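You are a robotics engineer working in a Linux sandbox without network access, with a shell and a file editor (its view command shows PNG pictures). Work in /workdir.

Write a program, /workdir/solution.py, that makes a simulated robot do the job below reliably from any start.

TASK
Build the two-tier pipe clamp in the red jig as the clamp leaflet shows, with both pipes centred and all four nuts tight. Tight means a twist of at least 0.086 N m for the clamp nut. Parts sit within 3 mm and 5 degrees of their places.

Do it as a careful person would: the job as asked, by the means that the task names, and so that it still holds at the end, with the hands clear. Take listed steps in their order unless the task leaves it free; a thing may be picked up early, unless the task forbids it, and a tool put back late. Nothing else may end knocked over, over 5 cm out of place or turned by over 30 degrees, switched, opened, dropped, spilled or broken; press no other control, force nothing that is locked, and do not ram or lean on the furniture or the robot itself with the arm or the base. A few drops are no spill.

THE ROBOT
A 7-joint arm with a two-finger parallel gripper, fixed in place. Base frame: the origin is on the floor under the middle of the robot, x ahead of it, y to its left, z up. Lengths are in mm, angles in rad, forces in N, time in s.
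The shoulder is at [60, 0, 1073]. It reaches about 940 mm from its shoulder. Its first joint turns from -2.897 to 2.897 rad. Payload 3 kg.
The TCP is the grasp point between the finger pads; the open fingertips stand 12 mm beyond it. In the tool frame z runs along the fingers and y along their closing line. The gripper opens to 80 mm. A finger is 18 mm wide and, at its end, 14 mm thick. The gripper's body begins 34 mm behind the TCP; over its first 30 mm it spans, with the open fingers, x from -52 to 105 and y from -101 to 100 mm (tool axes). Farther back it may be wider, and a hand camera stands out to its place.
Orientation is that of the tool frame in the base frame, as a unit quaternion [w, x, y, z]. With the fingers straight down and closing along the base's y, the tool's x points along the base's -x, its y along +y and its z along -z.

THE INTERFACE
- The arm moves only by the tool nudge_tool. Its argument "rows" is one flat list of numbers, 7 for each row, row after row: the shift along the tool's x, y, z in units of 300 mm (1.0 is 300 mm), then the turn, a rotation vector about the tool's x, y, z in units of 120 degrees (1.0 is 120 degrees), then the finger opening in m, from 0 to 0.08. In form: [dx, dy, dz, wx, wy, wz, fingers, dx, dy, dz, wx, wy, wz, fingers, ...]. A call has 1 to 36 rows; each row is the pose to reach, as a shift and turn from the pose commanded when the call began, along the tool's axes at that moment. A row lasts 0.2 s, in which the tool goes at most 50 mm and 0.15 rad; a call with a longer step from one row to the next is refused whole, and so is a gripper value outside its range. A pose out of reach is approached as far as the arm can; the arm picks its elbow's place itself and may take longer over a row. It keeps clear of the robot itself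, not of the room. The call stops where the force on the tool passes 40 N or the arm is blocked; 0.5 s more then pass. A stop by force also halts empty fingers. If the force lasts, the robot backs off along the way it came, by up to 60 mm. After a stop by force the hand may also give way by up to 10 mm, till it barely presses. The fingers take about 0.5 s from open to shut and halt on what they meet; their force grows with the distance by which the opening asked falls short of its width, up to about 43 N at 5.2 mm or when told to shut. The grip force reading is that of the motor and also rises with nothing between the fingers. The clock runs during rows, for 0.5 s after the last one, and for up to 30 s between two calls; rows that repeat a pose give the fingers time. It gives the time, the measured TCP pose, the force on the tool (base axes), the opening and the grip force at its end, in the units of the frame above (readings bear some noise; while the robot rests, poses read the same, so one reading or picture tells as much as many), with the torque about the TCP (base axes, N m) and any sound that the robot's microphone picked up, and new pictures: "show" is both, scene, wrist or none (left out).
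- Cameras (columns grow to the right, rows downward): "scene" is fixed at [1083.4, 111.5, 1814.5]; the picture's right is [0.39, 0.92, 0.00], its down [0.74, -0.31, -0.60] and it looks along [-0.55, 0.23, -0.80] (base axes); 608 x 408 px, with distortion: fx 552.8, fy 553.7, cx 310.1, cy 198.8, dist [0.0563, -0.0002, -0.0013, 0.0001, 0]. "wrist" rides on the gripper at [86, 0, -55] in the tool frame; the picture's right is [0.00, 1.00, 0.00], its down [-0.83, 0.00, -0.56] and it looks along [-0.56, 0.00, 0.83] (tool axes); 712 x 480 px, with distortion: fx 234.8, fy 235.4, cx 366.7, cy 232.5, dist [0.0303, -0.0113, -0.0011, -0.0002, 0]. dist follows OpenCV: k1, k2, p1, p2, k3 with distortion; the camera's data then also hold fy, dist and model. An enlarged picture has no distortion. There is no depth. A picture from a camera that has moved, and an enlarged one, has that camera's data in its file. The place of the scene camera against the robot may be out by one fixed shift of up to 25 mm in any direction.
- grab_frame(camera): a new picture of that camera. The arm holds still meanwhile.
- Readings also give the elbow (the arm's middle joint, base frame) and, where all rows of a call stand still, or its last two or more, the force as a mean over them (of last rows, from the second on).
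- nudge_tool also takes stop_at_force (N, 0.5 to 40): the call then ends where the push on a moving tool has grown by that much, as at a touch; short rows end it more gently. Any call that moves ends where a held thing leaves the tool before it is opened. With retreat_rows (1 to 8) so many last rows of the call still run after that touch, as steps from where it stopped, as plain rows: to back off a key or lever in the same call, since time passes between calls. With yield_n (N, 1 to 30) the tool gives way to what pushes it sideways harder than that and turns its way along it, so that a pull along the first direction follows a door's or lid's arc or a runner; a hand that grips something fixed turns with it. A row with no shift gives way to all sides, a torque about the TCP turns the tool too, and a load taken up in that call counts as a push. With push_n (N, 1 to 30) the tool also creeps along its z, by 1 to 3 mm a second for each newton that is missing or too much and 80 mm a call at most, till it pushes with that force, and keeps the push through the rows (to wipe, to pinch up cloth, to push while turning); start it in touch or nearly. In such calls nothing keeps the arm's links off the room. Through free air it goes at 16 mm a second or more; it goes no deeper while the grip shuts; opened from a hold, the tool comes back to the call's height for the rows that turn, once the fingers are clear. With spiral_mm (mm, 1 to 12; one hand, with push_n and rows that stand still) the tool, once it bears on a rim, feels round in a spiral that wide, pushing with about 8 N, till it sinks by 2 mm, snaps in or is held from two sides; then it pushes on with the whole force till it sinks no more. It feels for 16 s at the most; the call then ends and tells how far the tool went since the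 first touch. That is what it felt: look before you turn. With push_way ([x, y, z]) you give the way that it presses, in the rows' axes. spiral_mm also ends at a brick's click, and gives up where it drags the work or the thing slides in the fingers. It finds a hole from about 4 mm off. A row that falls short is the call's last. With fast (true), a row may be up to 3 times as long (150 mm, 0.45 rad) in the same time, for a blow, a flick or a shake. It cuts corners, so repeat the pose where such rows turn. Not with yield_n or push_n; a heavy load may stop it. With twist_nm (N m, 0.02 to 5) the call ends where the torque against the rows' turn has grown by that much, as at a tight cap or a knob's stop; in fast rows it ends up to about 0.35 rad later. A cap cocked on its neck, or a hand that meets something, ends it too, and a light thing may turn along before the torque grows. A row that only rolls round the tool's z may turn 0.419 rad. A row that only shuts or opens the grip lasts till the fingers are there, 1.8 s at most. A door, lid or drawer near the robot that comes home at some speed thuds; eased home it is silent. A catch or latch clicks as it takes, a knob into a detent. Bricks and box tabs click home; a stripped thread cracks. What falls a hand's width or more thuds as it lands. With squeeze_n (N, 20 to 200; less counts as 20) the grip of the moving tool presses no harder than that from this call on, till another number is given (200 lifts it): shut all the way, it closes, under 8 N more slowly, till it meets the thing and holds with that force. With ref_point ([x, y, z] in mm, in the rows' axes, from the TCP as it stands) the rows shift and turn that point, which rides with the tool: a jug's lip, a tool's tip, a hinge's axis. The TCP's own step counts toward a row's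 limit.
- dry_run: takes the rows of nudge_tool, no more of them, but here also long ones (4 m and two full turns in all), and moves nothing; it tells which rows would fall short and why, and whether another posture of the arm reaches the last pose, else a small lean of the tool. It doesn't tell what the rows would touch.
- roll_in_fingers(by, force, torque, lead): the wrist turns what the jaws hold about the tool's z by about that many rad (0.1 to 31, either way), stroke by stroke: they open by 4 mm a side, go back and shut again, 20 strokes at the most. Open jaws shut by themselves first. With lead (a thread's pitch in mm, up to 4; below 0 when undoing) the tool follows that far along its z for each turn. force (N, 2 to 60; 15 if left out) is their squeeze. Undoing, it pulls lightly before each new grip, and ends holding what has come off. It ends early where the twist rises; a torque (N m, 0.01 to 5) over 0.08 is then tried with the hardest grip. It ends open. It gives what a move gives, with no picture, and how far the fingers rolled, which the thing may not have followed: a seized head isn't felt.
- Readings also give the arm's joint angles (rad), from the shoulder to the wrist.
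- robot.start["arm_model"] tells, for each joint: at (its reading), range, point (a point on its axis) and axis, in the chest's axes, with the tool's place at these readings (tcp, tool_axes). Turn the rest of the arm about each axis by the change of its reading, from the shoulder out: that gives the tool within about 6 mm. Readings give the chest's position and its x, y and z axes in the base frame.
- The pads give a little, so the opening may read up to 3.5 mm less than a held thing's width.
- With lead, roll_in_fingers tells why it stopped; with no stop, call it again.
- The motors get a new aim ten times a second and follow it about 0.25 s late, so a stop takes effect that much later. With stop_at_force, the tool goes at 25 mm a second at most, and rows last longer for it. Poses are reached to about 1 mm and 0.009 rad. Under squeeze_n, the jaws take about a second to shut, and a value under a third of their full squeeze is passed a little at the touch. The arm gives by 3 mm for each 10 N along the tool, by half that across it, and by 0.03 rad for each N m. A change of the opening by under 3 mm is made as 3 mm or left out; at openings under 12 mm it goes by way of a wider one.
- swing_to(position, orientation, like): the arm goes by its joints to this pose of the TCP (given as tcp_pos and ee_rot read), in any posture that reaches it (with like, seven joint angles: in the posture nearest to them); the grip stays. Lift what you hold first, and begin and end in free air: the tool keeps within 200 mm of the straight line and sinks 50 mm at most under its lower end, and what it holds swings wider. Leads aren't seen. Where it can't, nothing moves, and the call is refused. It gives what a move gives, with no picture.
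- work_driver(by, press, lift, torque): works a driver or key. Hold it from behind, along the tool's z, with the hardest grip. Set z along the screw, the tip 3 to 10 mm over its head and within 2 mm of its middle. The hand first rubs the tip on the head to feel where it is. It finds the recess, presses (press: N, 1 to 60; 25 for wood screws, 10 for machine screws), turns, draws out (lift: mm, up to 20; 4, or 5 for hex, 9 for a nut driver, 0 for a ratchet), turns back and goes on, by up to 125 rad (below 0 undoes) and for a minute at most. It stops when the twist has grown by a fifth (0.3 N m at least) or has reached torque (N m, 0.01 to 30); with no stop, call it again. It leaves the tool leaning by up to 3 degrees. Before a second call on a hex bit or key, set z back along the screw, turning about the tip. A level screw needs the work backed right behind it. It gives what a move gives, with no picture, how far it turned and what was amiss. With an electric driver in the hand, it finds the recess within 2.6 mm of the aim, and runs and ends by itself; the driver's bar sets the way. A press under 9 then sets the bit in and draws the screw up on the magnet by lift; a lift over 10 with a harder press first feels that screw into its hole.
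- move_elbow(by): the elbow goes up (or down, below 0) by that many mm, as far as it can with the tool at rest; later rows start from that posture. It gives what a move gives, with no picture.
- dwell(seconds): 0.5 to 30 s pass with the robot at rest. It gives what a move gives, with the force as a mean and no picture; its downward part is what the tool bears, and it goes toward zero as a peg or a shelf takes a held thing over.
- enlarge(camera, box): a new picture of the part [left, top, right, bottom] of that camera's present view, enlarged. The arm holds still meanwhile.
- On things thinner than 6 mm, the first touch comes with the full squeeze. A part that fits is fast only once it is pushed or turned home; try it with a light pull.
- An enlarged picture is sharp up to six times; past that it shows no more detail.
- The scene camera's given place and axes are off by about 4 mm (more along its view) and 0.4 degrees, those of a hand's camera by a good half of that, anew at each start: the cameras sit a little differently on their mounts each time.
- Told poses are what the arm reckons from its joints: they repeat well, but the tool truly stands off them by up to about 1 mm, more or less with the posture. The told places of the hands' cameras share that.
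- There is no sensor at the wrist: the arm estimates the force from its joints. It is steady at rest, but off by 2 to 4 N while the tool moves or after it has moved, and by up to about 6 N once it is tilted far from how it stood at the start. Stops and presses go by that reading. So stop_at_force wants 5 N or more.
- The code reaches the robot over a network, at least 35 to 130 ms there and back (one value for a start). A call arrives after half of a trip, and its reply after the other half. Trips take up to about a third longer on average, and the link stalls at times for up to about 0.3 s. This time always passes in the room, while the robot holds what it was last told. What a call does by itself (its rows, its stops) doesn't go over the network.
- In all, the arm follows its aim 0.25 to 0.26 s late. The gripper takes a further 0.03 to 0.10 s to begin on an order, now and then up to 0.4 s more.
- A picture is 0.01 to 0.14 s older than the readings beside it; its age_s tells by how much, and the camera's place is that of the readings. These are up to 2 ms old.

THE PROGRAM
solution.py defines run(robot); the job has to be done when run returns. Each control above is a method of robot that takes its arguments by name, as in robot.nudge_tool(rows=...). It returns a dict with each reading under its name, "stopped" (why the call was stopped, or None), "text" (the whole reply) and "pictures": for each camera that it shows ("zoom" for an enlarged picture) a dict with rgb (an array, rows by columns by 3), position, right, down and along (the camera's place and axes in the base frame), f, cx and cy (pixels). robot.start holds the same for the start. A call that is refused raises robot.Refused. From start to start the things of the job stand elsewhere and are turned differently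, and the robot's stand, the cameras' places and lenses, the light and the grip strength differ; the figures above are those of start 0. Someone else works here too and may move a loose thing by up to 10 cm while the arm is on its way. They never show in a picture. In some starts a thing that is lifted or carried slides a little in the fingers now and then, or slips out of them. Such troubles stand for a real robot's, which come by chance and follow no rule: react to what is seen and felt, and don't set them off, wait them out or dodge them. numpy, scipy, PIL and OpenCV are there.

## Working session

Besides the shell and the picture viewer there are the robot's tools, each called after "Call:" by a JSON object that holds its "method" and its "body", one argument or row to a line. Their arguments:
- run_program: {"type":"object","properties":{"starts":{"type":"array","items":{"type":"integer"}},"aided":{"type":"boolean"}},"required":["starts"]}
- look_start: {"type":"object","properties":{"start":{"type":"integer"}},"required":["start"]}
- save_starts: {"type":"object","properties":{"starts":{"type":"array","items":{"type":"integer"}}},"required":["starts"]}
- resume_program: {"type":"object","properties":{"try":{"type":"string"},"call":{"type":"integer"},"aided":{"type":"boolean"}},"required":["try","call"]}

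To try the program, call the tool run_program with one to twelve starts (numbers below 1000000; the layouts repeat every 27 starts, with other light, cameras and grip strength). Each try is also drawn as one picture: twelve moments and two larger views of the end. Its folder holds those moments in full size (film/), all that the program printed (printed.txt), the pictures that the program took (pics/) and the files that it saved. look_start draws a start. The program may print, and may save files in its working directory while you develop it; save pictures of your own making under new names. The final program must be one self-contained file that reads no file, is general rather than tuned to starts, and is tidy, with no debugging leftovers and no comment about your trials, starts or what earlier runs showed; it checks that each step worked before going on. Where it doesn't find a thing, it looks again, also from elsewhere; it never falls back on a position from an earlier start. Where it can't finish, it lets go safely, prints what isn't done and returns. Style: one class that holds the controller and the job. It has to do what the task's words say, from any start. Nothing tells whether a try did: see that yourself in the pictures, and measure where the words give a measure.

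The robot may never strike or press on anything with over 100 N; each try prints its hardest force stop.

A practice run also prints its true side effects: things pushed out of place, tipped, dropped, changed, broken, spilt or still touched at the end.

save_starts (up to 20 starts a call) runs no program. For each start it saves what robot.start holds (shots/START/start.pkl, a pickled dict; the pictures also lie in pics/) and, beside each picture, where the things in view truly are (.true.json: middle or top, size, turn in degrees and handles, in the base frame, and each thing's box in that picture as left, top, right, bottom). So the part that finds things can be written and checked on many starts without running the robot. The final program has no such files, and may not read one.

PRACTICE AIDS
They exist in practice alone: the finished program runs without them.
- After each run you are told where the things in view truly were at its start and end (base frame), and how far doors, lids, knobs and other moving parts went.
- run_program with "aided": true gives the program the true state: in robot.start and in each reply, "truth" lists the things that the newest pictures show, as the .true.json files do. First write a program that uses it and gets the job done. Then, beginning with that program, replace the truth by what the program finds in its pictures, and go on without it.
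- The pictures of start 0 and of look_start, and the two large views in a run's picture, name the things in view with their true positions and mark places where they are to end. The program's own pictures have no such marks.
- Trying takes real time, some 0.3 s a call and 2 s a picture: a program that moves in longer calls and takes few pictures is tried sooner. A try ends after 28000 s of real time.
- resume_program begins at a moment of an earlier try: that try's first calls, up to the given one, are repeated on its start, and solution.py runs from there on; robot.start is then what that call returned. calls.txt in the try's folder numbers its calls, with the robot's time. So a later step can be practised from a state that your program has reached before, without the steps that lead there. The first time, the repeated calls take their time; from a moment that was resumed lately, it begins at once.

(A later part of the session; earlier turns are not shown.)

```bash
cd /workdir && cat src/f_job.py; cat dev/tail.py dev/m_survey.py dev/m_first.py dev/mk.sh
```

```text
class ClampBuilder:
    """Drives the arm and does the job. A step that goes wrong raises RuntimeError and is tried anew."""

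    def __init__(self, robot):
        self.robot = robot
        self.read(robot.start)
        self.aim, self.opening = self.tool, WIDE_OPEN
        self.shoulder = np.add(robot.start["chest position"], robot.start["arm_model"]["point"][0])
        self.wide = make_view(robot.start["pictures"]["wrist"])
        self.mount, self.correction = inverse(self.tool) @ self.wide.told, np.eye(4)
        self.jig = self.board = self.clamp = self.clutter = self.held = None
        self.loose, self.supports, self.built, self.spoilt_grasps, self.doubts = [], [], [], [], []

    # ------------------------------------------------------------ moving

    def read(self, reply):
        w, *xyz = reply["ee_rot"]
        self.reply, self.tool = reply, pose(reply["tcp_pos"], Rotation.from_quat([*xyz, w]).as_matrix())
        return reply["stopped"]

    def bearing(self, point):
        return np.arctan2(*(point - self.shoulder)[1::-1])

    def wrist_turn(self, tool):
        """How far the last joint stands from its middle, roughly."""
        return wrap(yaw_of(tool[:3, :3] @ DOWN) - self.bearing(tool[:3, 3]) - np.pi / 4)

    def wrist_pose(self, position, wrist_turn, lean=(0, 0, 0)):
        return hand_pose(position, wrist_turn + self.bearing(position) + np.pi / 4, lean)

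    def strain(self, tool):
        """A cost that grows toward the limits of the arm, and is infinite past them."""
        x, y, z = local(tool, self.shoulder)
        stretch, turned = np.hypot(z + 207, np.hypot(x, y) - 88), abs(self.wrist_turn(tool))
        wrist_out = norm((apply(tool, -207 * Z) - self.shoulder)[:2])
        if stretch > 714 or turned > 2.65 or wrist_out < 240:
            return np.inf
        return max(stretch - 690, 0) / 10 + 5 * max(turned - 2.3, 0) + max(290 - wrist_out, 0) / 20

    def effort(self, tool):
        return self.strain(tool) + 0.3 * abs(self.wrist_turn(tool) - self.wrist_turn(self.aim))

    def between(self, a, b, step=45.0):
        """Poses along the straight way from a to b, with the wrist turning the way its range allows."""
        ends = [(tool[:3, 3], self.wrist_turn(tool), turn_vector(swing(Z, -tool[:3, 2]))) for tool in (a, b)]
        for rows in count(int(apart(a, b)[0] / step) + 1):
            path = [self.wrist_pose(*(p + (q - p) * row / rows for p, q in zip(*ends))) for row in range(rows + 1)]
            if all(apart(*pair)[1] < 0.147 for pair in zip(path, path[1:])):
                return path[1:]

    def send(self, path, **options):
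        """Runs along the poses; tells why it stopped early, if it did."""
        for first in range(0, len(path), 20):
            stretch = path[first:first + 20]
            steps = [inverse(self.aim) @ tool for tool in stretch]
            rows = [np.r_[step[:3, 3] / 300, turn_vector(step[:3, :3]) / np.radians(120), self.opening / 1000]
                    for step in steps]
            stopped = self.read(self.robot.nudge_tool(rows=np.ravel(rows).tolist(), **options))
            if stopped or "push_n" in options or np.any(apart(self.tool, stretch[-1]) > np.array((5, 0.05))):
                self.aim = self.tool
                return stopped or "the arm fell short"
            self.aim = stretch[-1]
        return None

    def move(self, *targets, step=45.0):
        path = [tool for a, b in zip((self.aim, *targets), targets) for tool in self.between(a, b, step)]
        stopped = self.send(path)
        if stopped:
            raise RuntimeError(stopped)

    def move_exactly(self, target):
        self.move(target)
        for _ in range(3):
            if np.all(apart(self.tool, target) < np.array((0.4, 0.006))):
                break
            self.move(target @ inverse(self.tool) @ self.aim)

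    def feel_way(self, target, force=8.0):
        """Moves gently till the target or a touch; tells by how much the hand stayed short."""
        self.send(self.between(self.aim, target, 5.0), stop_at_force=force)
        return max(local(self.tool, target[:3, 3])[2], 0.0)

    def set_fingers(self, opening, **options):
        self.opening = opening
        self.send([self.aim], **options)

    def outline(self, tool):
        """Points on the hand and on what it holds."""
        if self.held is None:
            return apply(tool, hand_shape(round(self.opening)).points)
        load = apply(self.held.frame, self.held.shape.edges[:, :3])
        return apply(tool, np.vstack([hand_shape(self.held.width).points, load]))

    def raised(self, tool):
        """The pose, lifted till the hand and its load pass over everything on the board, and kept within reach."""
        top = max(corners(thing.shape, thing.frame)[:, 2].max() for thing in self.things())
        tool = shifted(tool, Z * max(top + 18 - self.outline(tool)[:, 2].min(), 0))
        inward = turn(Z * self.bearing(tool[:3, 3])) @ -X
        return min((shifted(tool, inward * back) for back in range(0, 60, 5)), key=lambda at: self.strain(at) == np.inf)

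    def travel(self, target):
        """Goes up, across and down; the hand turns where it has the most room."""
        if self.board is None:
            return self.move(target)
        up, over = self.raised(self.aim), self.raised(target)
        middle = np.r_[self.board.frame[:2, 3], max(up[2, 3], over[2, 3])]
        routes = [[up, over]] + [[up, *(self.raised(self.carried(end, place)) for end in (up, over)), over]
                                 for place in (up[:3, 3], over[:3, 3], middle)]

        def risk(route):
            path = [tool for pair in zip(route, route[1:]) for tool in self.between(*pair)[::2]]
            return max(self.intrusion(self.outline(tool)) + 1000 * (self.strain(tool) == np.inf) for tool in path) // 5

        stops = [self.aim, *(routes[0] if risk(routes[0]) == 0 else min(routes, key=risk)), target]
        cautious = self.intrusion(self.outline(target)) > 0
        self.move(*[a for a, b in zip(stops[1:-2], stops[2:]) if not np.allclose(a, b)], *stops[-2:][:1 if cautious else 2])
        if cautious and self.feel_way(target, 10.0) > 4:
            raise RuntimeError("the hand met something beside the board")

    def carried(self, tool, position):
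        """The same pose of the wrist at another place."""
        return pose(position, turn(Z * (self.bearing(position) - self.bearing(tool[:3, 3]))) @ tool[:3, :3])

    # ------------------------------------------------------------ keeping clear

    def assembly(self):
        return [self.jig] + [thing_at(step.shape, self.clamp @ step.frame) for step in self.built]

    def things(self):
        return [self.board] + self.assembly() + self.loose + self.supports

    def ground(self, point):
        """The height of the board or the bench under a point."""
        on_board = np.all(np.abs(local(self.board.frame, point)[:2]) < BOARD.half[:2])
        return self.board.frame[2, 3] + BOARD.half[2] * (1 if on_board else -1)

    def intrusion(self, points):
        """How deep the points reach into the space that unknown things may fill."""
        if self.clutter is None:
            return 0.0
        within = local(self.board.frame, points)
        cells = np.clip((within[:, :2] + MAP_HALF) / CELL, 0, np.array(self.clutter.shape[::-1]) - 1).astype(int)
        heights = self.clutter[cells[:, 1], cells[:, 0]]
        return np.max((heights + 5 - within[:, 2] - BOARD.half[2]) * (heights > 0), initial=0.0)

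    def crowding(self, points, things):
        """A cost that grows as the points near things, and is infinite where they are well inside one."""
        near = np.append(gaps(points, things), min(points[:, 2].min() - self.board.frame[2, 3] + BOARD.half[2], 8))
        intrusion = self.intrusion(points)
        if near.min() < -2 or intrusion > 60:
            return np.inf
        return np.sum(3 / np.maximum(near, 0.5) - 3 / 8 + 10 * np.maximum(0.5 - near, 0)) + 0.3 * intrusion

    # ------------------------------------------------------------ looking

    def look(self, points, screens=()):
        """An enlarged picture of the hand camera that takes in the points."""
        self.wide.camera, size = self.tool @ self.mount @ self.correction, self.wide.size
        pixels = np.clip(project(self.wide, points), 0, size)
        low, high = pixels.min(axis=0), pixels.max(axis=0)
        span = size * np.clip(max((high - low) / size), 1 / 6, 1)
        corner = np.clip((low + high - span) / 2, 0, size - span)
        reply = self.robot.enlarge(camera="wrist", box=np.r_[corner, corner + span].astype(int).tolist())
        view = make_view(reply["pictures"]["zoom"], self.correction)
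        view.screens = [*hand_screens(self.tool, self.reply["finger_gap"]), *screens]
        return view

    def look_at(self, shape, frame, margin=8.0, screens=()):
        return self.look(corners(shape, frame, margin), screens)

    def view_from_above(self, point, distance=300.0, headings=np.arange(12) * np.pi / 6):
        """Brings the camera as squarely over a point as the arm and the surroundings allow."""
        outward, options = turn(Z * self.bearing(point)) @ X, []
        for heading, lean, slant in product(headings, np.arange(-1, 5) * 0.2, (0, 0.15, 0.3, -0.15, -0.3)):
            rotation = hand_pose(point, heading, np.cross(outward, Z) * lean)[:3, :3]
            sight, rotation = unit(rotation[:, 2] + slant * outward), rotation @ turn(Y * 0.22)
            tool = pose(point - distance * sight - rotation @ self.mount[:3, 3], rotation)
            if -0.32 < sight @ rotation[:, 0] < -0.12 and self.strain(tool) < np.inf:
                cost = 10 * np.arccos(-sight[2]) + self.effort(tool) + 0.1 * self.intrusion(self.outline(tool))
                options.append((cost, tool))
        if not options:
            raise RuntimeError("no view of that place is within reach")
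        self.travel(min(options, key=lambda option: option[0])[1])

    def calibrate_camera(self):
        """Learns how the camera sits on the hand from where it sees the fingers."""
        self.set_fingers(WIDE_OPEN)
        for _ in range(4):
            view = self.look(apply(self.tool, CORNERS * (14, 62, 16)))
            view.screens = []
            guesses = [self.tool @ pose(shift) for shift in product((0, -4, 4), (0, -3, 3), (0, -4, 4, -8, 8))]
            seen, match = best_fit(view, finger_marks(), guesses, slack=(5, 5, 5, 0.002, 0.002, 0.002))
            if match > 0.6:
                self.correction = inverse(view.told) @ self.tool @ inverse(seen) @ view.camera
                return
            self.move(self.wrist_pose(self.aim[:3, 3] + 10 * Z, wrap(self.wrist_turn(self.aim) + 0.8, 4.0)))
        raise RuntimeError("the hand camera does not show the fingers")

    def find_jig(self):
        """Follows up red patches in both cameras, from one place of the hand after another."""
        home = self.aim
        for swung in (0, 0.6, -0.6, 1.2, -1.2):
            self.move(self.carried(home, self.shoulder + turn(Z * swung) @ (home[:3, 3] - self.shoulder)))
            for camera, correction in (("scene", np.eye(4)), ("wrist", self.correction)):
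                view = make_view(self.robot.grab_frame(camera=camera)["pictures"][camera], correction)
                for patch in red_patches(view)[:2]:
                    if norm((patch[:3, 3] - self.shoulder)[:2]) < 850 and self.confirm_jig(patch, home[2, 3]):
                        return
        raise RuntimeError("the red jig is not to be seen")

    def confirm_jig(self, patch, least_height):
        across = yaw_of(patch) + np.array((1, -1)) * np.pi / 2
        self.view_from_above(patch[:3, 3], max(least_height + 90 - patch[2, 3], 380), across)
        whole = make_view(self.robot.grab_frame(camera="wrist")["pictures"]["wrist"], self.correction)
        for rough in red_patches(whole)[:2]:
            view = self.look_at(JIG, rough, 25)
            guesses = [shifted(rough, (rough[:3, 3] - view.camera[:3, 3]) * share) for share in np.arange(-3, 4) * 0.04]
            frame, match = best_fit(view, JIG, guesses, slack=LEVEL, reaches=(6, 4, 3, 2, 1.2, 0.7, 0.5))
            board, board_match = board_around(whole, frame)
            if match > FAIR_FIT and board_match > 0.35:
                self.jig, self.board = thing_at(JIG, frame), thing_at(BOARD, board)
                if local(board, self.shoulder)[1] > 0:
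                    self.board.frame = board @ pose(rotation=turn(Z * np.pi))
                return True
        return False

    def missing(self, shape, match=0.0):
        needed = sum(step.shape is shape for step in STEPS[len(self.built):])
        return needed - sum(thing.shape is shape and thing.match > match for thing in self.loose)

    def rivals(self, shape, frame):
        """The known things that take up the room which a part in this pose would need."""
        core = apply(frame, shape.edges[:, :3] * ((0.8, 0.8, 1) if shape is STUD_PLATE else (0.8, 0.6, 0.5)))
        return [thing for thing in self.loose + self.assembly()[2:]
                if np.mean(box_distance(local(thing.frame, core), 0, thing.shape.half) < 0) > 0.25]

    def explained(self, shape, frame, match=GOOD_FIT):
        return any(thing.match >= match for thing in self.rivals(shape, frame))

    def locate(self, view, shape, guess):
        """Fits a loose part. A nut is too small to tell its distance well, so it is taken to touch the ground."""
        frame, match = settle(view, shape, guess)
        drop = min((underside(shape, frame) - self.ground(corner) for corner in corners(shape, frame)), key=abs)
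        if shape is NUT and abs(drop) < 6.5:
            frame = at_height(view, frame, frame[2, 3] - drop)
        return frame, match

    def discover(self, view, shape, lie=np.eye(3), rise=0.0):
        """Adds the parts of one kind that a picture shows, each confirmed in a closer picture."""
        bench = self.board.frame[2, 3] - BOARD.half[2]
        for guess in outline_matches(view, shape, bench + 7 + rise, lie):
            if self.explained(shape, guess) or not looks_like(view, shape, guess):
                continue
            frame, match = settle(view, shape, guess)
            frame = at_height(view, frame, guess[2, 3])
            if match < (POOR_FIT if shape is NUT else 0.2) or self.explained(shape, frame):
                continue
            close = self.look_at(shape, frame, 14, self.assembly())
            frame, match = self.locate(close, shape, frame)
            whole = in_picture(close, project(close, apply(frame, shape.edges[:, :3]))).mean() > 0.9
            rests = bench - 8 < underside(shape, frame) < self.ground(frame[:3, 3]) + 14 + 1.2 * rise
            needed = (FAIR_FIT + 0.08 * sum(norm(doubt - frame[:3, 3]) < 15 for doubt in self.doubts)
                      + self.intrusion(np.array([[*frame[:2, 3], bench]])) / 150)
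            if match > needed and whole and rests and looks_like(close, shape, frame):
< truncated lines 265-504 >
...sp.tool @ pose(Z * -STAND_OFF))
            raise RuntimeError(f"the hand met something on its way to the {part.shape.name}")
        self.set_fingers(0.0)
        if abs(self.reply["finger_gap"] - grasp.width + 1) > 3:
            self.set_fingers(grasp.opening)
            raise RuntimeError(f"the fingers missed the {part.shape.name}")
        self.spoilt_grasps.pop()
        self.forget(part)
        grip = inverse(self.tool) @ part.frame
        self.held = Record(shape=part.shape, frame=shifted(grip, -Y * grip[1, 3]), width=grasp.width)
        self.move(shifted(self.aim, 12 * Z), self.raised(shifted(self.aim, 12 * Z)))

    def let_go(self):
        """Opens the fingers just clear of the held part; tells where it was."""
        frame = self.tool @ self.held.frame
        self.set_fingers(min(self.held.width + RELEASE, WIDE_OPEN))
        self.held = None
        return frame

    def set_down(self, step):
        """Lays the held part on a free spot, from where it can be taken in a better way."""
        target = self.plan_setting_down(step)
        self.travel(shifted(target, 12 * Z))
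        self.feel_way(target, 6.0)
        frame = levelled(upright(step.shape, self.let_go()))
        drop = underside(step.shape, frame) - self.ground(frame[:3, 3])
        self.loose.append(thing_at(step.shape, shifted(frame, -drop * Z)))

    def hover(self, step):
        """Holds the part right over its place, measuring both; gives the plan, or None if the grip will not do."""
        plan = self.plan_fitting(step, self.held.frame, self.held.width)
        for first in (True, False, False, False):
            if plan is None:
                return None
            top = STUD_PLATE.half[2] if self.built else JIG.half[2] - IN_JIG[2, 3]
            lift = Z * (top + 20 - underside(step.shape, step.frame))
            target = shifted(self.clamp @ plan.place @ inverse(self.held.frame), lift)
            if not first and np.all(apart(self.tool, target) < np.array((5, 0.06))):
                return plan
            self.travel(target)
            if not self.measure_load():
                return None
            if not self.measure_clamp() and not self.find_clamp():
                self.set_down(step)
                self.find_clamp()
                raise RuntimeError("the jig was no longer where it had been seen")
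            plan = self.plan_fitting(step, self.held.frame, self.held.width)
        return None

    def lower(self, step, plan):
        """Lowers the held part to where it is let go, feeling for the way in if it lands on a rim."""
        shape, entry = step.shape, entry_height(step)
        seated = self.clamp @ plan.place @ inverse(self.held.frame)
        self.move_exactly(shifted(seated, Z * (entry + 4)))
        target = shifted(seated, Z * (entry - 2 if shape is NUT else plan.fall))
        short = self.feel_way(target @ inverse(self.tool) @ self.aim, 6.0 if shape is NUT else 8.0)
        if short > 2.5 and not shape.round and shape is not NUT and not self.is_empty():
            if self.tool[2, 3] - seated[2, 3] > entry - 3 or shape is STUD_PLATE:
                self.send([self.aim] * 2, push_n=8, spiral_mm=3, push_way=(-self.aim[2, :3]).tolist())
            if shape is not STUD_PLATE:
                self.feel_way(shifted(self.aim, Z * min(target[2, 3] - self.tool[2, 3], 0)), 12.0)
        highest = entry + 1.5 if shape is NUT else entry - 5 if goes_on_studs(shape) else 3.5
        if self.is_empty() or self.tool[2, 3] - seated[2, 3] > highest:
            raise RuntimeError(f"the {shape.name} did not go in")

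    def is_seated(self, step):
        """Looks whether the part sits in its place; if it is seen close to it, it counts as a loose part again."""
        self.move(self.raised(shifted(self.aim, 30 * Z)))
        for again in (False, True):
            if again:
                self.view_from_above(self.clamp[:3, 3], 200, yaw_of(self.aim[:3, :3] @ DOWN) + np.arange(1.5, 5, 0.5))
            if not self.measure_clamp(thing_at(step.shape, self.clamp @ step.frame)):
                continue
            seat = self.clamp @ step.frame
            view = self.look_at(step.shape, seat, 12, self.assembly())
            frame, match = fit(view, step.shape, seat, LEVEL if step.shape.round else FREE)
            if match < FAIR_FIT:
                guesses = [shifted(seat, Z * rise) for rise in range(5, 30, 5)]
                frame, match = best_fit(view, step.shape, guesses + [seat @ pose(X * x) for x in (-10, -5, 5, 10)])
            frame = upright(step.shape, frame)
            if match > POOR_FIT and np.abs(local(seat, frame[:3, 3])).max() < 2.0 and apart(frame, seat)[1] < 0.05:
                return True
            if again and match > FAIR_FIT and not self.explained(step.shape, frame):
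                self.loose.append(thing_at(step.shape, frame))
        return False

    def roll(self, angle, **options):
        """Turns the nut in strokes; tells whether the twist rose to the torque asked for."""
        stopped = self.read(self.robot.roll_in_fingers(by=angle, lead=np.sign(angle) * THREAD_PITCH, **options))
        self.aim, self.opening = self.tool, self.reply["finger_gap"]
        return bool(stopped) and "torque" in stopped

    def screw_down(self, step):
        """Runs the nut down till it is seen on its plate and twice takes the full torque; else takes it off again."""
        seat, tightenings, jams = apply(self.clamp, step.frame[:3, 3]), 0, 0
        for _ in range(9):
            tight = self.roll(5 * np.pi, torque=NUT_TORQUE)
            nut = self.tool @ self.held.frame
            view = self.look_at(NUT, nut, 10)
            guesses = [shifted(nut, Z * rise) for rise in (0, -2, 2, 4)]
            seen, match = best_fit(view, NUT, guesses, slack=(0.3, 0.3, 10, 0.01, 0.01, 0.3), reaches=fit_reaches(NUT))
            height = (seen if match > POOR_FIT else nut)[2, 3]
            down = height < seat[2] + 1.5
            tightenings, jams = (tightenings + down, jams + (not down)) if tight else (0, 0)
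            if match < POOR_FIT or tightenings == 2:
                self.set_fingers(0.0)
                if self.reply["finger_gap"] < 14:
                    self.let_go()
                    raise RuntimeError("the nut has fallen off its stud")
                self.set_fingers(self.held.width + RELEASE)
            if tightenings == 2:
                self.held = None
                return
            if jams == 3:
                break
            self.move(shifted(self.aim, Z * (max(height, seat[2]) + 10.3 - self.tool[2, 3])))
        for _ in range(3):
            self.roll(-5 * np.pi, torque=2 * NUT_TORQUE)
            if self.opening < 20:
                self.opening = 0.0
                break
        raise RuntimeError("the nut did not run down its stud")

    # ------------------------------------------------------------ the job

    def try_step(self, step):
        if self.held is not None and self.is_empty():
            over_its_place = norm((self.let_go() - self.clamp @ step.frame)[:2, 3]) < 10
            if over_its_place and step.shape is not NUT and self.is_seated(step):
                return
        if self.held is None:
            self.take(self.choose(step), step)
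            self.measure_load()
        plan = self.hover(step)
        if plan is None:
            self.set_down(step)
            raise RuntimeError(f"the {step.shape.name} could not be fitted as it was held")
        self.lower(step, plan)
        if step.shape is NUT:
            self.screw_down(step)
            return
        self.let_go()
        if not self.is_seated(step):
            raise RuntimeError(f"the {step.shape.name} does not sit in its place")

    def do_step(self, step):
        self.spoilt_grasps = []
        for tries_left in reversed(range(10)):
            try:
                self.try_step(step)
                self.built.append(step)
                return
            except (RuntimeError, self.robot.Refused):
                if not tries_left:
                    raise
            self.send(self.between(self.aim, self.raised(self.aim), 20))

    def withdraw(self):
        """Lays down what is still held and takes the hand clear."""
        if self.held is not None:
            self.set_down(STEPS[len(self.built)])
        if self.board is not None:
            self.move(self.raised(self.aim), self.raised(shifted(self.raised(self.aim), 80 * Z)))

    def build(self):
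        try:
            self.calibrate_camera()
            self.find_jig()
            self.place_clamp(self.jig.frame @ IN_JIG)
            self.survey()
            for step in STEPS:
                self.do_step(step)
        except (RuntimeError, self.robot.Refused) as trouble:
            print(f"Stopped: {trouble}. Not fitted: {', '.join(step.shape.name for step in STEPS[len(self.built):])}.")
        try:
            self.withdraw()
        except (RuntimeError, self.robot.Refused) as trouble:
            print(f"The hand is not clear: {trouble}.")


def run(robot):
    ClampBuilder(robot).build()


# ---- development wrapper (never part of the final program)
import pickle as _pk, time as _tm, traceback as _tb
def _overlay(view,items):
    im=np.ascontiguousarray(np.clip(255*(view.rgb/255.)**0.7,0,255).astype(np.uint8))
    for shape,frame in items:
        for p in visible_edges(view,shape,frame)[1]: cv2.circle(im,(int(p[0]*16),int(p[1]*16)),18,(0,255,255),-1,cv2.LINE_AA,4)
    return im
def run(robot):
    np.set_printoptions(precision=1,suppress=True,linewidth=200)
    L=open('log.txt','w'); B=ClampBuilder; G=globals(); st=Record(n=0,depth=0,b=None,setbacks=[])
    def log(*a): print('%6.1f'%st.b.reply['clock'],*a,file=L,flush=True)
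    def P(f,ref=None):
        f=f if ref is None else inverse(ref)@f
        return '%s y%.1f t%.1f'%(f[:3,3],np.degrees(np.arctan2(f[1,0],f[0,0])),np.degrees(tilt_of(f)))
    class R:
        start=robot.start; Refused=robot.Refused
        def __getattr__(s,k):
            def f(**a):
                if _tm.time()-t0>MAXREAL: raise KeyboardInterrupt
                r=getattr(robot,k)(**a); o={x:y for x,y in a.items() if x!='rows'}
                if k not in('enlarge','grab_frame') and (r['stopped'] or set(o)-{'stop_at_force'}):
                    log('   call',k,o,'->',(r['stopped'] or '')[:70],'t',r['clock'],'tcp',r['tcp_pos'],'F',r['wrist_force'],'T',r['ft_torque'],'gap',r['finger_gap'],'q7',r['joint angles'][6])
                if k=='roll_in_fingers': log('   TEXT',[l for l in r['text'].split('\n') if 'roll' in l])
                if 'sound' in r.get('text','') or 'heard' in r.get('text',''): log('   SOUND',[l for l in r['text'].split('\n') if 'sound' in l or 'heard' in l])
                return r
            return f
    def wrapfit(name):
        f=G[name]
        def g(view,shape,guess,*a,**k):
            if name=='best_fit': guess=list(guess)
            st.depth+=1
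            try: r=f(view,shape,guess,*a,**k)
            finally: st.depth-=1
            if not st.depth and hasattr(view,'n') and not getattr(view,'area',0):
                g0=guess[0] if name=='best_fit' else guess; nm=getattr(shape,'name','fingers')
                log('  v%d'%view.n,name,nm,'m%.2f'%r[1],'d',r[0][:3,3]-g0[:3,3],'a%.1f'%np.degrees(apart(r[0],g0)[1]),'at',P(r[0]))
                cv2.imwrite('v%03d.jpg'%view.n,_overlay(view,[(shape,r[0])])[:,:,::-1],[1,80])
                _pk.dump(dict(png=cv2.imencode('.jpg',view.rgb,[1,97,cv2.IMWRITE_JPEG_SAMPLING_FACTOR,cv2.IMWRITE_JPEG_SAMPLING_FACTOR_444])[1],camera=view.camera,focal=view.focal,centre=view.centre,shape=nm,guess=g0,result=r,
                    screens=[(getattr(t.shape,'name',None) or (t.shape.half[1]-29)*2,t.frame) for t in view.screens]),open('v%03d.pkl'%view.n,'wb'))
            return r
        G[name]=g
    for n in('fit','best_fit','settle'): wrapfit(n)
    def after(name,fn=None):
        f=getattr(B,name)
        def g(s,*a,**k):
            t=_tm.process_time()
            try: r=f(s,*a,**k)
            except Exception as e:
                if name=='try_step': log('SETBACK',repr(e)); st.setbacks.append('%d:%s'%(len(s.built),str(e)[:70]))
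                if name=='try_step' and len(st.setbacks)>=MAXSET: raise KeyboardInterrupt
                raise
            if fn: fn(s,r,_tm.process_time()-t,*a)
            return r
        setattr(B,name,g)
    def looked(s,v,t,*a): st.n+=1; v.n=st.n
    def area(s,v,t,p): v.area=1; log(' area v%d'%v.n,local(s.board.frame,p)); cv2.imwrite('v%03d.jpg'%v.n,v.rgb[:,:,::-1])
    def surveyed(s,r,t):
        log('SURVEY cpu %.1f'%t,{k.name:s.missing(k) for k in KINDS if s.missing(k)},'jig',P(s.jig.frame),'board',P(s.board.frame))
        for x in s.loose: log('   ',x.shape.name,P(x.frame,s.board.frame),'m%.2f'%x.match)
        _pk.dump(dict(loose=[(x.shape.name,x.frame,x.match) for x in s.loose],jig=s.jig.frame,board=s.board.frame,clutter=s.clutter.astype(np.float16),correction=s.correction),open('survey.pkl','wb'))
    after('look',looked); after('picture_of_area',area); after('survey',surveyed); after('try_step')
    after('plan_grasp',lambda s,g,t,p,step: log(' grasp',p.shape.name,P(p.frame,s.board.frame),'grip',P(inverse(g.tool)@p.frame),'w',g.width,'askew %.2f cost %.1f wt %.1f cpu %.1f'%(g.askew,g.cost,s.wrist_turn(g.tool),t)))
    after('plan_setting_down',lambda s,g,t,step: log(' set down',P(g@s.held.frame,s.board.frame),'cpu %.1f'%t))
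    after('take',lambda s,r,t,*a: log(' taken gap',s.reply['finger_gap'],'q',np.array(s.reply['joint angles'])))
    after('feel_way',lambda s,r,t,*a: log('  felt short %.1f'%r,'F',s.reply['wrist_force']))
    after('lower',lambda s,r,t,step,plan: log(' lowered',P(s.tool@s.held.frame,s.clamp@step.frame),'fall',plan.fall,'F',s.reply['wrist_force']))
    after('do_step',lambda s,r,t,step: log('DONE',len(s.built),step.shape.name,'cpu %.1f real %d'%(t,_tm.time()-t0)))
    t0=_tm.time(); st.b=b=B(R())
    try: MODE(b,log)
    except KeyboardInterrupt: log('ABORTED'); print('aborted')
    except Exception: log(_tb.format_exc()); print(_tb.format_exc()[-600:])
    print('built',len(b.built),'real',int(_tm.time()-t0),st.setbacks)
MAXSET,MAXREAL=7,4000
def MODE(b,log): b.build()
def MODE(b,log):
    b.calibrate_camera(); b.find_jig(); b.place_clamp(b.jig.frame@IN_JIG); b.survey()
    for k in KINDS:
        if b.missing(k)>0: print('searching',k.name); b.search(k)
    d=_pk.load(open('survey.pkl','rb')); d['loose']=[(x.shape.name,x.frame,x.match) for x in b.loose]; _pk.dump(d,open('survey.pkl','wb'))
    print({k.name:b.missing(k) for k in KINDS if b.missing(k)})
MAXSET=4
def MODE(b,log):
    b.calibrate_camera(); b.find_jig(); b.place_clamp(b.jig.frame@IN_JIG); b.survey()
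    for s in STEPS[:8]: b.do_step(s)
    b.withdraw()
#!/bin/bash
# mk.sh final | dev [modefile]
cd /workdir; cat src/*.py > solution.py
if [ "$1" != final ]; then cat dev/tail.py $2 >> solution.py; fi
python3 -c "import solution" && wc -l solution.py
```

```bash
cd /workdir && sed -n 262,508p src/f_job.py
```

```text
            needed = (FAIR_FIT + 0.08 * sum(norm(doubt - frame[:3, 3]) < 15 for doubt in self.doubts)
                      + self.intrusion(np.array([[*frame[:2, 3], bench]])) / 150)
            if match > needed and whole and rests and looks_like(close, shape, frame):
                if not self.explained(shape, frame, match):
                    self.forget(*self.rivals(shape, frame))
                    self.loose.append(thing_at(shape, frame, match))

    def forget(self, *parts):
        self.loose = [thing for thing in self.loose if all(thing is not part for part in parts)]

    def picture_of_area(self, point):
        along = yaw_of(self.board.frame) + np.array((1, -1)) * np.pi / 2
        self.view_from_above(point, headings=along)
        return self.look(point + CORNERS * (165, 122, 0) @ self.board.frame[:3, :3].T, self.assembly())

    def areas(self, columns=(-290, 0, 290), rows=(115, -105)):
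        return [apply(self.board.frame, (x, y, 0)) for turn_back, y in enumerate(rows)
                for x in columns[::-1 if turn_back % 2 else 1]]

    def survey(self):
        """Finds the parts, what they rest on, and what else stands around the board."""
        views = []
        for point in self.areas():
            views.append(self.picture_of_area(point))
            for shape in KINDS:
                if self.missing(shape, 0.6) > 0 or shape is NUT:
                    self.discover(views[-1], shape)
        for thing in sorted(self.loose, key=lambda thing: thing.match):
            if self.missing(thing.shape) < 0 and thing.match < GOOD_FIT:
                self.forget(thing)
        self.clutter = clutter_heights(views, self.board.frame, self.loose)
        self.note_supports()

    def note_supports(self):
        for thing in self.loose:
            base = pose((*thing.frame[:2, 3], self.ground(thing.frame[:3, 3])), turn(Z * yaw_of(thing.frame)))
            self.supports += [thing_at(block_shape("support", half), base @ pose(X * x))
                              for x, half in SUPPORTS.get(thing.shape.name, ())]

    def search(self, shape):
        """Looks for the missing parts of a kind: first under the hand, then everywhere, however they may lie."""
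        self.move(self.raised(self.aim))
        self.set_fingers(WIDE_OPEN)
        lies = (np.eye(3), LEANING, ON_SIDE) if shape is NUT else (np.eye(3),) if shape.long else (np.eye(3), ON_SIDE)
        near = np.r_[self.aim[:2, 3], self.board.frame[2, 3]]
        places = [near] + sorted(self.areas(), key=lambda point: norm(point - near))
        for point in places + [self.jig.frame[:3, 3]] + self.areas((-400, -140, 140, 400), (-150, 0, 170)):
            try:
                view = self.picture_of_area(point)
            except RuntimeError:
                continue
            on_clamp = norm((point - self.jig.frame[:3, 3])[:2]) < 100
            for rise, lie in product((0, 20, 40, 60, 80, 105) if on_clamp else (0,), lies):
                self.discover(view, shape, lie, rise)
                if self.missing(shape) <= 0:
                    return

    def measure_clamp(self, *screens):
        """Measures the jig anew, or the stud plate once it is in; tells whether it is still where it was."""
        shape, frame = (STUD_PLATE, self.clamp) if self.built else (JIG, self.jig.frame)
        screens = [*screens, *self.load(), *(thing for thing in self.assembly() if thing.shape is not shape)]
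        top = apply(frame, CORNERS * (60, 32, 14) + Z * 38) if self.built else corners(JIG, frame, 4)
        view = self.look(top, screens)
        found, match = fit(view, shape, frame, STANDING)
        if match < GOOD_FIT:
            guesses = [found] + [shifted(frame, (x, y, 0)) for x, y in product((-4, 0, 4), repeat=2)]
            found, match = best_fit(view, shape, guesses, slack=STANDING)
        if match > POOR_FIT:
            self.place_clamp(found if self.built else found @ IN_JIG)
            step = self.jig.frame[2, 3] - JIG.half[2] - BOARD.half[2] - self.board.frame[2, 3]
            self.board.frame = shifted(self.board.frame, Z * np.clip(step, -1, 1) / 5)
        return match > POOR_FIT

    def place_clamp(self, frame):
        self.clamp = levelled(frame)
        self.jig.frame = self.clamp @ inverse(IN_JIG)

    def load(self):
        return [] if self.held is None else [thing_at(self.held.shape, self.tool @ self.held.frame)]

    def find_clamp(self):
        """Finds the jig again, with what is built in it, after it has been moved."""
        view = self.picture_of_area(self.jig.frame[:3, 3])
        view.screens, before = view.screens[:2] + self.load(), self.clamp
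        guesses = [guess @ IN_JIG for guess in outline_matches(view, JIG, underside(JIG, self.jig.frame), most=3)]
        if self.built:
            tips = Record(**{**vars(STUD_PLATE), "face": STUD_PLATE.half[2], "half": np.array((24, 24, 48))})
            guesses += outline_matches(view, tips, underside(STUD_PLATE, before), most=3)
        for guess in [before] + guesses:
            self.place_clamp(pose(guess[:3, 3], turn(Z * wrap(yaw_of(guess) - yaw_of(before), np.pi)) @ before[:3, :3]))
            if self.measure_clamp():
                return True
        self.place_clamp(before)
        return False

    def measure_load(self):
        """Measures how the held part sits in the fingers."""
        held = self.held
        view = self.look_at(held.shape, self.tool @ held.frame, 10)
        view.camera, view.screens = inverse(self.tool) @ view.camera, hand_screens(np.eye(4), held.width)
        options = dict(slack=GRIPPED, reaches=fit_reaches(held.shape))
        frame, match = fit(view, held.shape, held.frame, **options)
        if match < GOOD_FIT:
            step = 2 if held.shape is NUT else 4
            slips = product((0, -step, step, -2 * step, 2 * step), (0, step, 2 * step), (0, -0.2, 0.2))
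            guesses = [frame] + [pose((x, 0, z), turn(Y * pitch)) @ held.frame for x, z, pitch in slips]
            frame, match = best_fit(view, held.shape, guesses, **options)
        if match > POOR_FIT:
            held.frame = upright(held.shape, frame, -Z)
        else:
            self.read(self.robot.dwell(seconds=2))
        if self.is_empty():
            raise RuntimeError(f"the {held.shape.name} has left the fingers")
        return match > POOR_FIT

    def is_empty(self):
        return self.reply["finger_gap"] < 3

    # ------------------------------------------------------------ planning

    def plan_fitting(self, step, grip, width, margin=0.7):
        """The best way to put a part that is held like this in its place: its pose there, and how far above that
        it is let go. None if there is no way."""
        shape, options = step.shape, []
        grip = upright(shape, grip, -Z)
        if shape is NUT and (abs(grip[0, 3]) > 1.6 or -grip[2, 2] < np.cos(0.08) or not 8.5 < grip[2, 3] < 12
                             or width > 17):
            return None
        longest_fall = np.clip(entry_height(step) - 7, 0, 60) if goes_on_studs(shape) else 0
        for yaw in np.arange(0, 6.28, shape.period):
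            place = step.frame @ pose(rotation=turn(Z * yaw))
            tool = self.clamp @ place @ inverse(grip)
            if self.strain(tool) == np.inf or tool[2, 2] > -0.85:
                continue
            if shape is NUT:
                options.append(Record(place=place, fall=0, cost=abs(self.wrist_turn(tool) - 1.2)))
                continue
            hand = apply(tool, np.vstack([hand_shape(width + spare).points for spare in (0, RELEASE)]))
            things, fall = [self.board] + self.assembly(), None
            for lift in np.linspace(longest_fall, 0, int(longest_fall / 2) + 1):
                if gaps(hand + Z * lift, things, margin + 1).min() < margin:
                    break
                fall = lift
            if fall is not None:
                faces_out = tool[:3, 0] @ (tool[:3, 3] - self.clamp[:3, 3]) > 25
                options.append(Record(place=place, fall=fall, cost=fall / 15 + self.effort(tool) + 0.5 * faces_out))
        return min(options, key=lambda option: option.cost, default=None)

    def plan_grasp(self, part, step):
        """The best grasp; one that lets the part go straight to its place is much preferred."""
        up = step.frame[2, :3] if part.shape.sided else Z
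        options = list(grasps(part.shape, part.frame, up))
        for grasp in options:
            grasp.cost += self.effort(grasp.tool) + 0.5 * (apart(grasp.tool, self.aim)[1] > 0.15)
            grasp.cost += 8 * sum(np.all(apart(grasp.tool, spoilt) < np.array((8, 0.15))) for spoilt in self.spoilt_grasps)
        best, things, fittings = Record(cost=np.inf), self.things(), {}
        for grasp in sorted(options, key=lambda option: option.cost)[:300]:
            if grasp.cost >= best.cost:
                break
            grasp.opening = min(grasp.width + 14, WIDE_OPEN)
            hand = apply(grasp.tool, hand_shape(grasp.opening).points)
            way = [hand, hand - 12 * grasp.tool[:3, 2], hand - STAND_OFF * grasp.tool[:3, 2], hand + 30 * Z]
            grasp.cost += self.crowding(np.vstack(way), things)
            if grasp.cost < best.cost:
                grip = inverse(grasp.tool) @ part.frame
                key = grasp.width, *np.round(grip[:3, 2:], 2).ravel()
                if key not in fittings:
                    fittings[key] = self.plan_fitting(step, grip, grasp.width, margin=3)
                grasp.cost += 8 if fittings[key] is None else 0
                best = min(best, grasp, key=lambda option: option.cost)
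        if best.cost == np.inf:
            raise RuntimeError(f"the hand cannot get at the {part.shape.name}")
        return best

    def plan_setting_down(self, step):
        """The pose of the hand that lays the held part on a free spot, as nearly the right way up as it can."""
        shape, grip, things = self.held.shape, self.held.frame, self.things()
        spots = apply(self.board.frame, level_grid((-266, -126), (267, 127), 14, BOARD.half[2]).reshape(-1, 3))
        room = np.min([thing.shape.distance(local(thing.frame, spots + 4 * Z)) for thing in things[1:]], axis=0)
        costs = (0.2 * np.maximum(shape.half.max() + 25 - room, 0) + norm(spots - self.aim[:3, 3]) / 300
                 + 0.1 * np.maximum(190 - norm(spots - self.jig.frame[:3, 3]), 0)
                 + 0.05 * np.maximum(np.abs(norm((spots - self.shoulder)[:, :2]) - 550) - 170, 0))
        best = Record(cost=np.inf)
        for spot, spot_cost in sorted(zip(spots, costs), key=lambda option: option[1])[:120]:
            for yaw, share in product(np.arange(12) * np.pi / 6 + yaw_of(self.board.frame), np.linspace(0, 0.9, 7)):
                flat = turn(Z * yaw) @ step.frame[:3, :3] @ grip[:3, :3].T
                eased = turn_vector(swing(flat[:, 2], -Z)) * share
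                lie = pose(spot, turn(eased) @ turn(Z * yaw) @ step.frame[:3, :3])
                lie = shifted(lie, Z * (spot[2] + 1 - self.outline(lie @ inverse(grip))[:, 2].min()))
                tool, drop = lie @ inverse(grip), underside(shape, lie) - spot[2]
                cost = spot_cost + 12 * norm(eased) + drop + self.effort(tool)
                if cost < best.cost and tool[2, 2] < -0.6:
                    if np.all(np.abs(local(self.board.frame, corners(shape, lie, 8))[:, :2]) < BOARD.half[:2]):
                        cost += self.crowding(apply(tool, hand_shape(self.held.width + RELEASE).points), things)
                        cost += self.crowding(apply(lie, shape.edges[:, :3] * (1.4, 1.4, 1)) + 8 * Z, things[1:])
                        best = min(best, Record(cost=cost, tool=tool), key=lambda option: option.cost)
            if best.cost < spot_cost + 5:
                break
        if best.cost == np.inf:
            raise RuntimeError(f"there is no room to lay the {shape.name} down")
        return best.tool

    # ------------------------------------------------------------ handling

    def choose(self, step):
        """The part that suits the step best."""
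        def cost(part):
            wrong_way = part.shape.sided and part.frame[2, 2] * step.frame[2, 2] < 0.5
            return wrong_way * (10 - 3 * part.frame[2, 2] * step.frame[2, 2]) + apart(part.frame, self.clamp)[0] / 300

        if self.missing(step.shape) > 0:
            self.search(step.shape)
        parts = [part for part in self.loose if part.shape is step.shape]
        if not parts:
            raise RuntimeError(f"no {step.shape.name} is to be found")
        return min(parts, key=cost)

    def take(self, part, step):
        """Looks at a part from close by till the hand is ready over it, and grips it."""
        grasp = self.plan_grasp(part, step)
        for _ in range(4):
            self.spoilt_grasps.append(grasp.tool)
            self.move(self.raised(self.aim))
            self.opening = grasp.opening
            self.travel(grasp.tool @ pose(Z * -STAND_OFF))
            self.forget(part)
            view = self.look_at(part.shape, part.frame, 16, self.assembly() + self.loose)
            frame, match = self.locate(view, part.shape, part.frame)
            if match < (POOR_FIT if part.shape.long and apart(frame, part.frame)[0] < 4 else FAIR_FIT):
                self.doubts.append(part.frame[:3, 3])
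                raise RuntimeError(f"the {part.shape.name} was no longer where it had been seen")
            self.spoilt_grasps.pop()
            part.frame, part.match = frame, match
            self.loose.append(part)
            grasp = self.plan_grasp(part, step)
            if np.all(apart(self.aim, grasp.tool @ pose(Z * -STAND_OFF)) < np.array((16, 0.25))):
                break
        else:
            self.travel(grasp.tool @ pose(Z * -STAND_OFF))
        self.spoilt_grasps.append(grasp.tool)
        self.move_exactly(grasp.tool @ pose(Z * -min(part.shape.half[2] + 10, 22)))
        if self.feel_way(grasp.tool @ inverse(self.tool) @ self.aim) > 2.5:
            self.move(grasp.tool @ pose(Z * -STAND_OFF))
            raise RuntimeError(f"the hand met something on its way to the {part.shape.name}")
        self.set_fingers(0.0)
        if abs(self.reply["finger_gap"] - grasp.width + 1) > 3:
            self.set_fingers(grasp.opening)
```

```bash
cd /workdir && cat dev/common.py dev/ed.py dev/lg.sh dev/vs.py; dev/mk.sh dev dev/m_survey.py; ls runs | tail -30; df -h /workdir | tail -1
```

```text
import sys,pickle,time,glob,os; sys.path.insert(0,'/workdir/dev'); sys.path.insert(0,'/workdir/tmp')
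os.environ['OMP_NUM_THREADS']=os.environ['OPENBLAS_NUM_THREADS']='1'
src=''.join(open(f).read() for f in sorted(glob.glob('/workdir/src/*.py')))
if not os.path.exists('/workdir/tmp/lib.py') or open('/workdir/tmp/lib.py').read()!=src: open('/workdir/tmp/lib.py','w').write(src)
import numpy as np, lib as S, cv2
from lib import *
from draw import overlay
from show import sheet
cv2.setNumThreads(1)
np.set_printoptions(precision=2,suppress=True,linewidth=200)
def load(n):
    d=pickle.load(open(f'/workdir/data/{n}.pkl','rb')); d['C']=pickle.load(open('/workdir/data/cal.pkl','rb'))[n]
    d['start']=pickle.load(open(f'/workdir/shots/{n}/start.pkl','rb')); return d
BYNAME={s.name:s for s in KINDS+[JIG,BOARD,PALM]}
def loadv(run,start,n):
    d=pickle.load(open('/workdir/runs/%03d_start%d/v%03d.pkl'%(run,start,n),'rb')); return unpack(d)
def unpack(d):
    c=d['camera']; rgb=cv2.imdecode(d['png'],1)
    v=make_view(dict(rgb=rgb,position=c[:3,3],right=c[:3,0],down=c[:3,1],along=c[:3,2],f=d['focal'][0],fy=d['focal'][1],cx=d['centre'][0]+.5,cy=d['centre'][1]+.5))
    v.screens=[thing_at(BYNAME[k] if isinstance(k,str) else hand_shape(round(k)),f) for k,f in d['screens'] if k!='support']
    if v.screens and not any(k=='palm' for k,f in d['screens']): v.screens.insert(1,thing_at(PALM,v.screens[0].frame@pose(Z*-54)))
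    v.shape=BYNAME.get(d['shape']); v.guess=d['guess']; v.result=d['result']; return v
def builder(run,start,built=0):
    d=pickle.load(open('/workdir/runs/%03d_start%d/survey.pkl'%(run,start),'rb'))
    b=ClampBuilder(Record(start=pickle.load(open('/workdir/shots/%d/start.pkl'%(start if start<30 else start%27),'rb'))))
    b.board,b.jig=thing_at(BOARD,d['board']),thing_at(JIG,d['jig']); b.clamp=d['jig']@IN_JIG; b.clutter=d['clutter'].astype(float); b.correction=d['correction']
    b.loose=[thing_at(BYNAME[n],f,m) for n,f,m in d['loose']]; b.note_supports()
    for s in STEPS[:built]:
        p=[x for x in b.loose if x.shape is s.shape]
        if p and s.shape is not NUT: b.forget(min(p,key=lambda x:-x.frame[2,2]*s.frame[2,2]))
        b.built.append(s)
    return b
def mapimg(b):
    im=cv2.applyColorMap(np.clip(b.clutter*3,0,255).astype(np.uint8),cv2.COLORMAP_JET)[:,:,::-1].copy(); im[b.clutter==0]=200
    for t in b.things():
        p=((local(b.board.frame,corners(t.shape,t.frame))[:,:2]+MAP_HALF)/CELL).astype(np.int32); cv2.polylines(im,[cv2.convexHull(p)],1,(0,0,0))
    cv2.circle(im,tuple(((local(b.board.frame,b.shoulder)[:2]+MAP_HALF)/CELL).astype(int)),400,(255,255,255))
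    return im[::-1]
def rep(name,*pairs):
    import glob
    p=glob.glob('/workdir/src/%s_*.py'%name)[0] if len(name)==1 else '/workdir/'+name; s=open(p).read()
    for a,b in zip(pairs[::2],pairs[1::2]):
        assert s.count(a)==1,(s.count(a),a); s=s.replace(a,b)
    open(p,'w').write(s)
def redef(name,fn,new):
    """replace a whole function/method"""
    import glob,re
    p=glob.glob('/workdir/src/%s_*.py'%name)[0]; s=open(p).read()
    m=re.search(r'^( *)def %s\('%fn,s,re.M); ind=m[1]
    e=re.compile(r'\n\n+(?= {0,%d}\S)'%len(ind)).search(s,m.end()); end=e.start() if e else len(s.rstrip())
    open(p,'w').write(s[:m.start()]+new.strip('\n')+s[end:])
#!/bin/bash
# lg.sh run start from to [maxlines]
sed -n "/$3/,/$4/p" /workdir/runs/$(printf %03d $1)_start$2/log.txt | grep -v "best_fit.* a0.0 at" | sed -E 's/ +/ /g; s/\[ /[/g; s/; the commanded pose is now the measured one//' | cut -c1-${6:-230} | head -${5:-60}
# vs.py run:n run:n ...  -> tmp/a.png
import sys,cv2,numpy as np,glob
ims=[]
for a in sys.argv[1:]:
    r,ns=a.split(':'); run,st=r.split('_')
    for n in ns.split(','):
        im=cv2.imread('/workdir/runs/%03d_start%s/v%03d.jpg'%(int(run),st,int(n)))
        im=cv2.resize(im,(712,480)); cv2.putText(im,r+':'+n,(5,20),0,0.6,(0,0,255),2); ims.append(im)
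c=2 if len(ims)<=4 else 3
if len(ims)==1: c=1
while len(ims)%c: ims.append(np.zeros_like(ims[0]))
S=np.vstack([np.hstack(ims[i:i+c]) for i in range(0,len(ims),c)])
if S.shape[1]>1600: S=cv2.resize(S,None,fx=1600/S.shape[1],fy=1600/S.shape[1],interpolation=cv2.INTER_AREA)
cv2.imwrite('/workdir/tmp/a.png',S)
1493 solution.py
013_start12
013_start13
013_start14
013_start15
013_start16
013_start17
013_start18
013_start19
013_start20
013_start21
013_start22
013_start23
014_start24
014_start25
014_start26
015_start15
016_start0
016_start12
016_start13
016_start15
016_start3
016_start8
017_start0
017_start12
017_start13
017_start15
017_start2
017_start3
017_start4
017_start8
/dev/vda        252G  3.5G   78G   5% /
```

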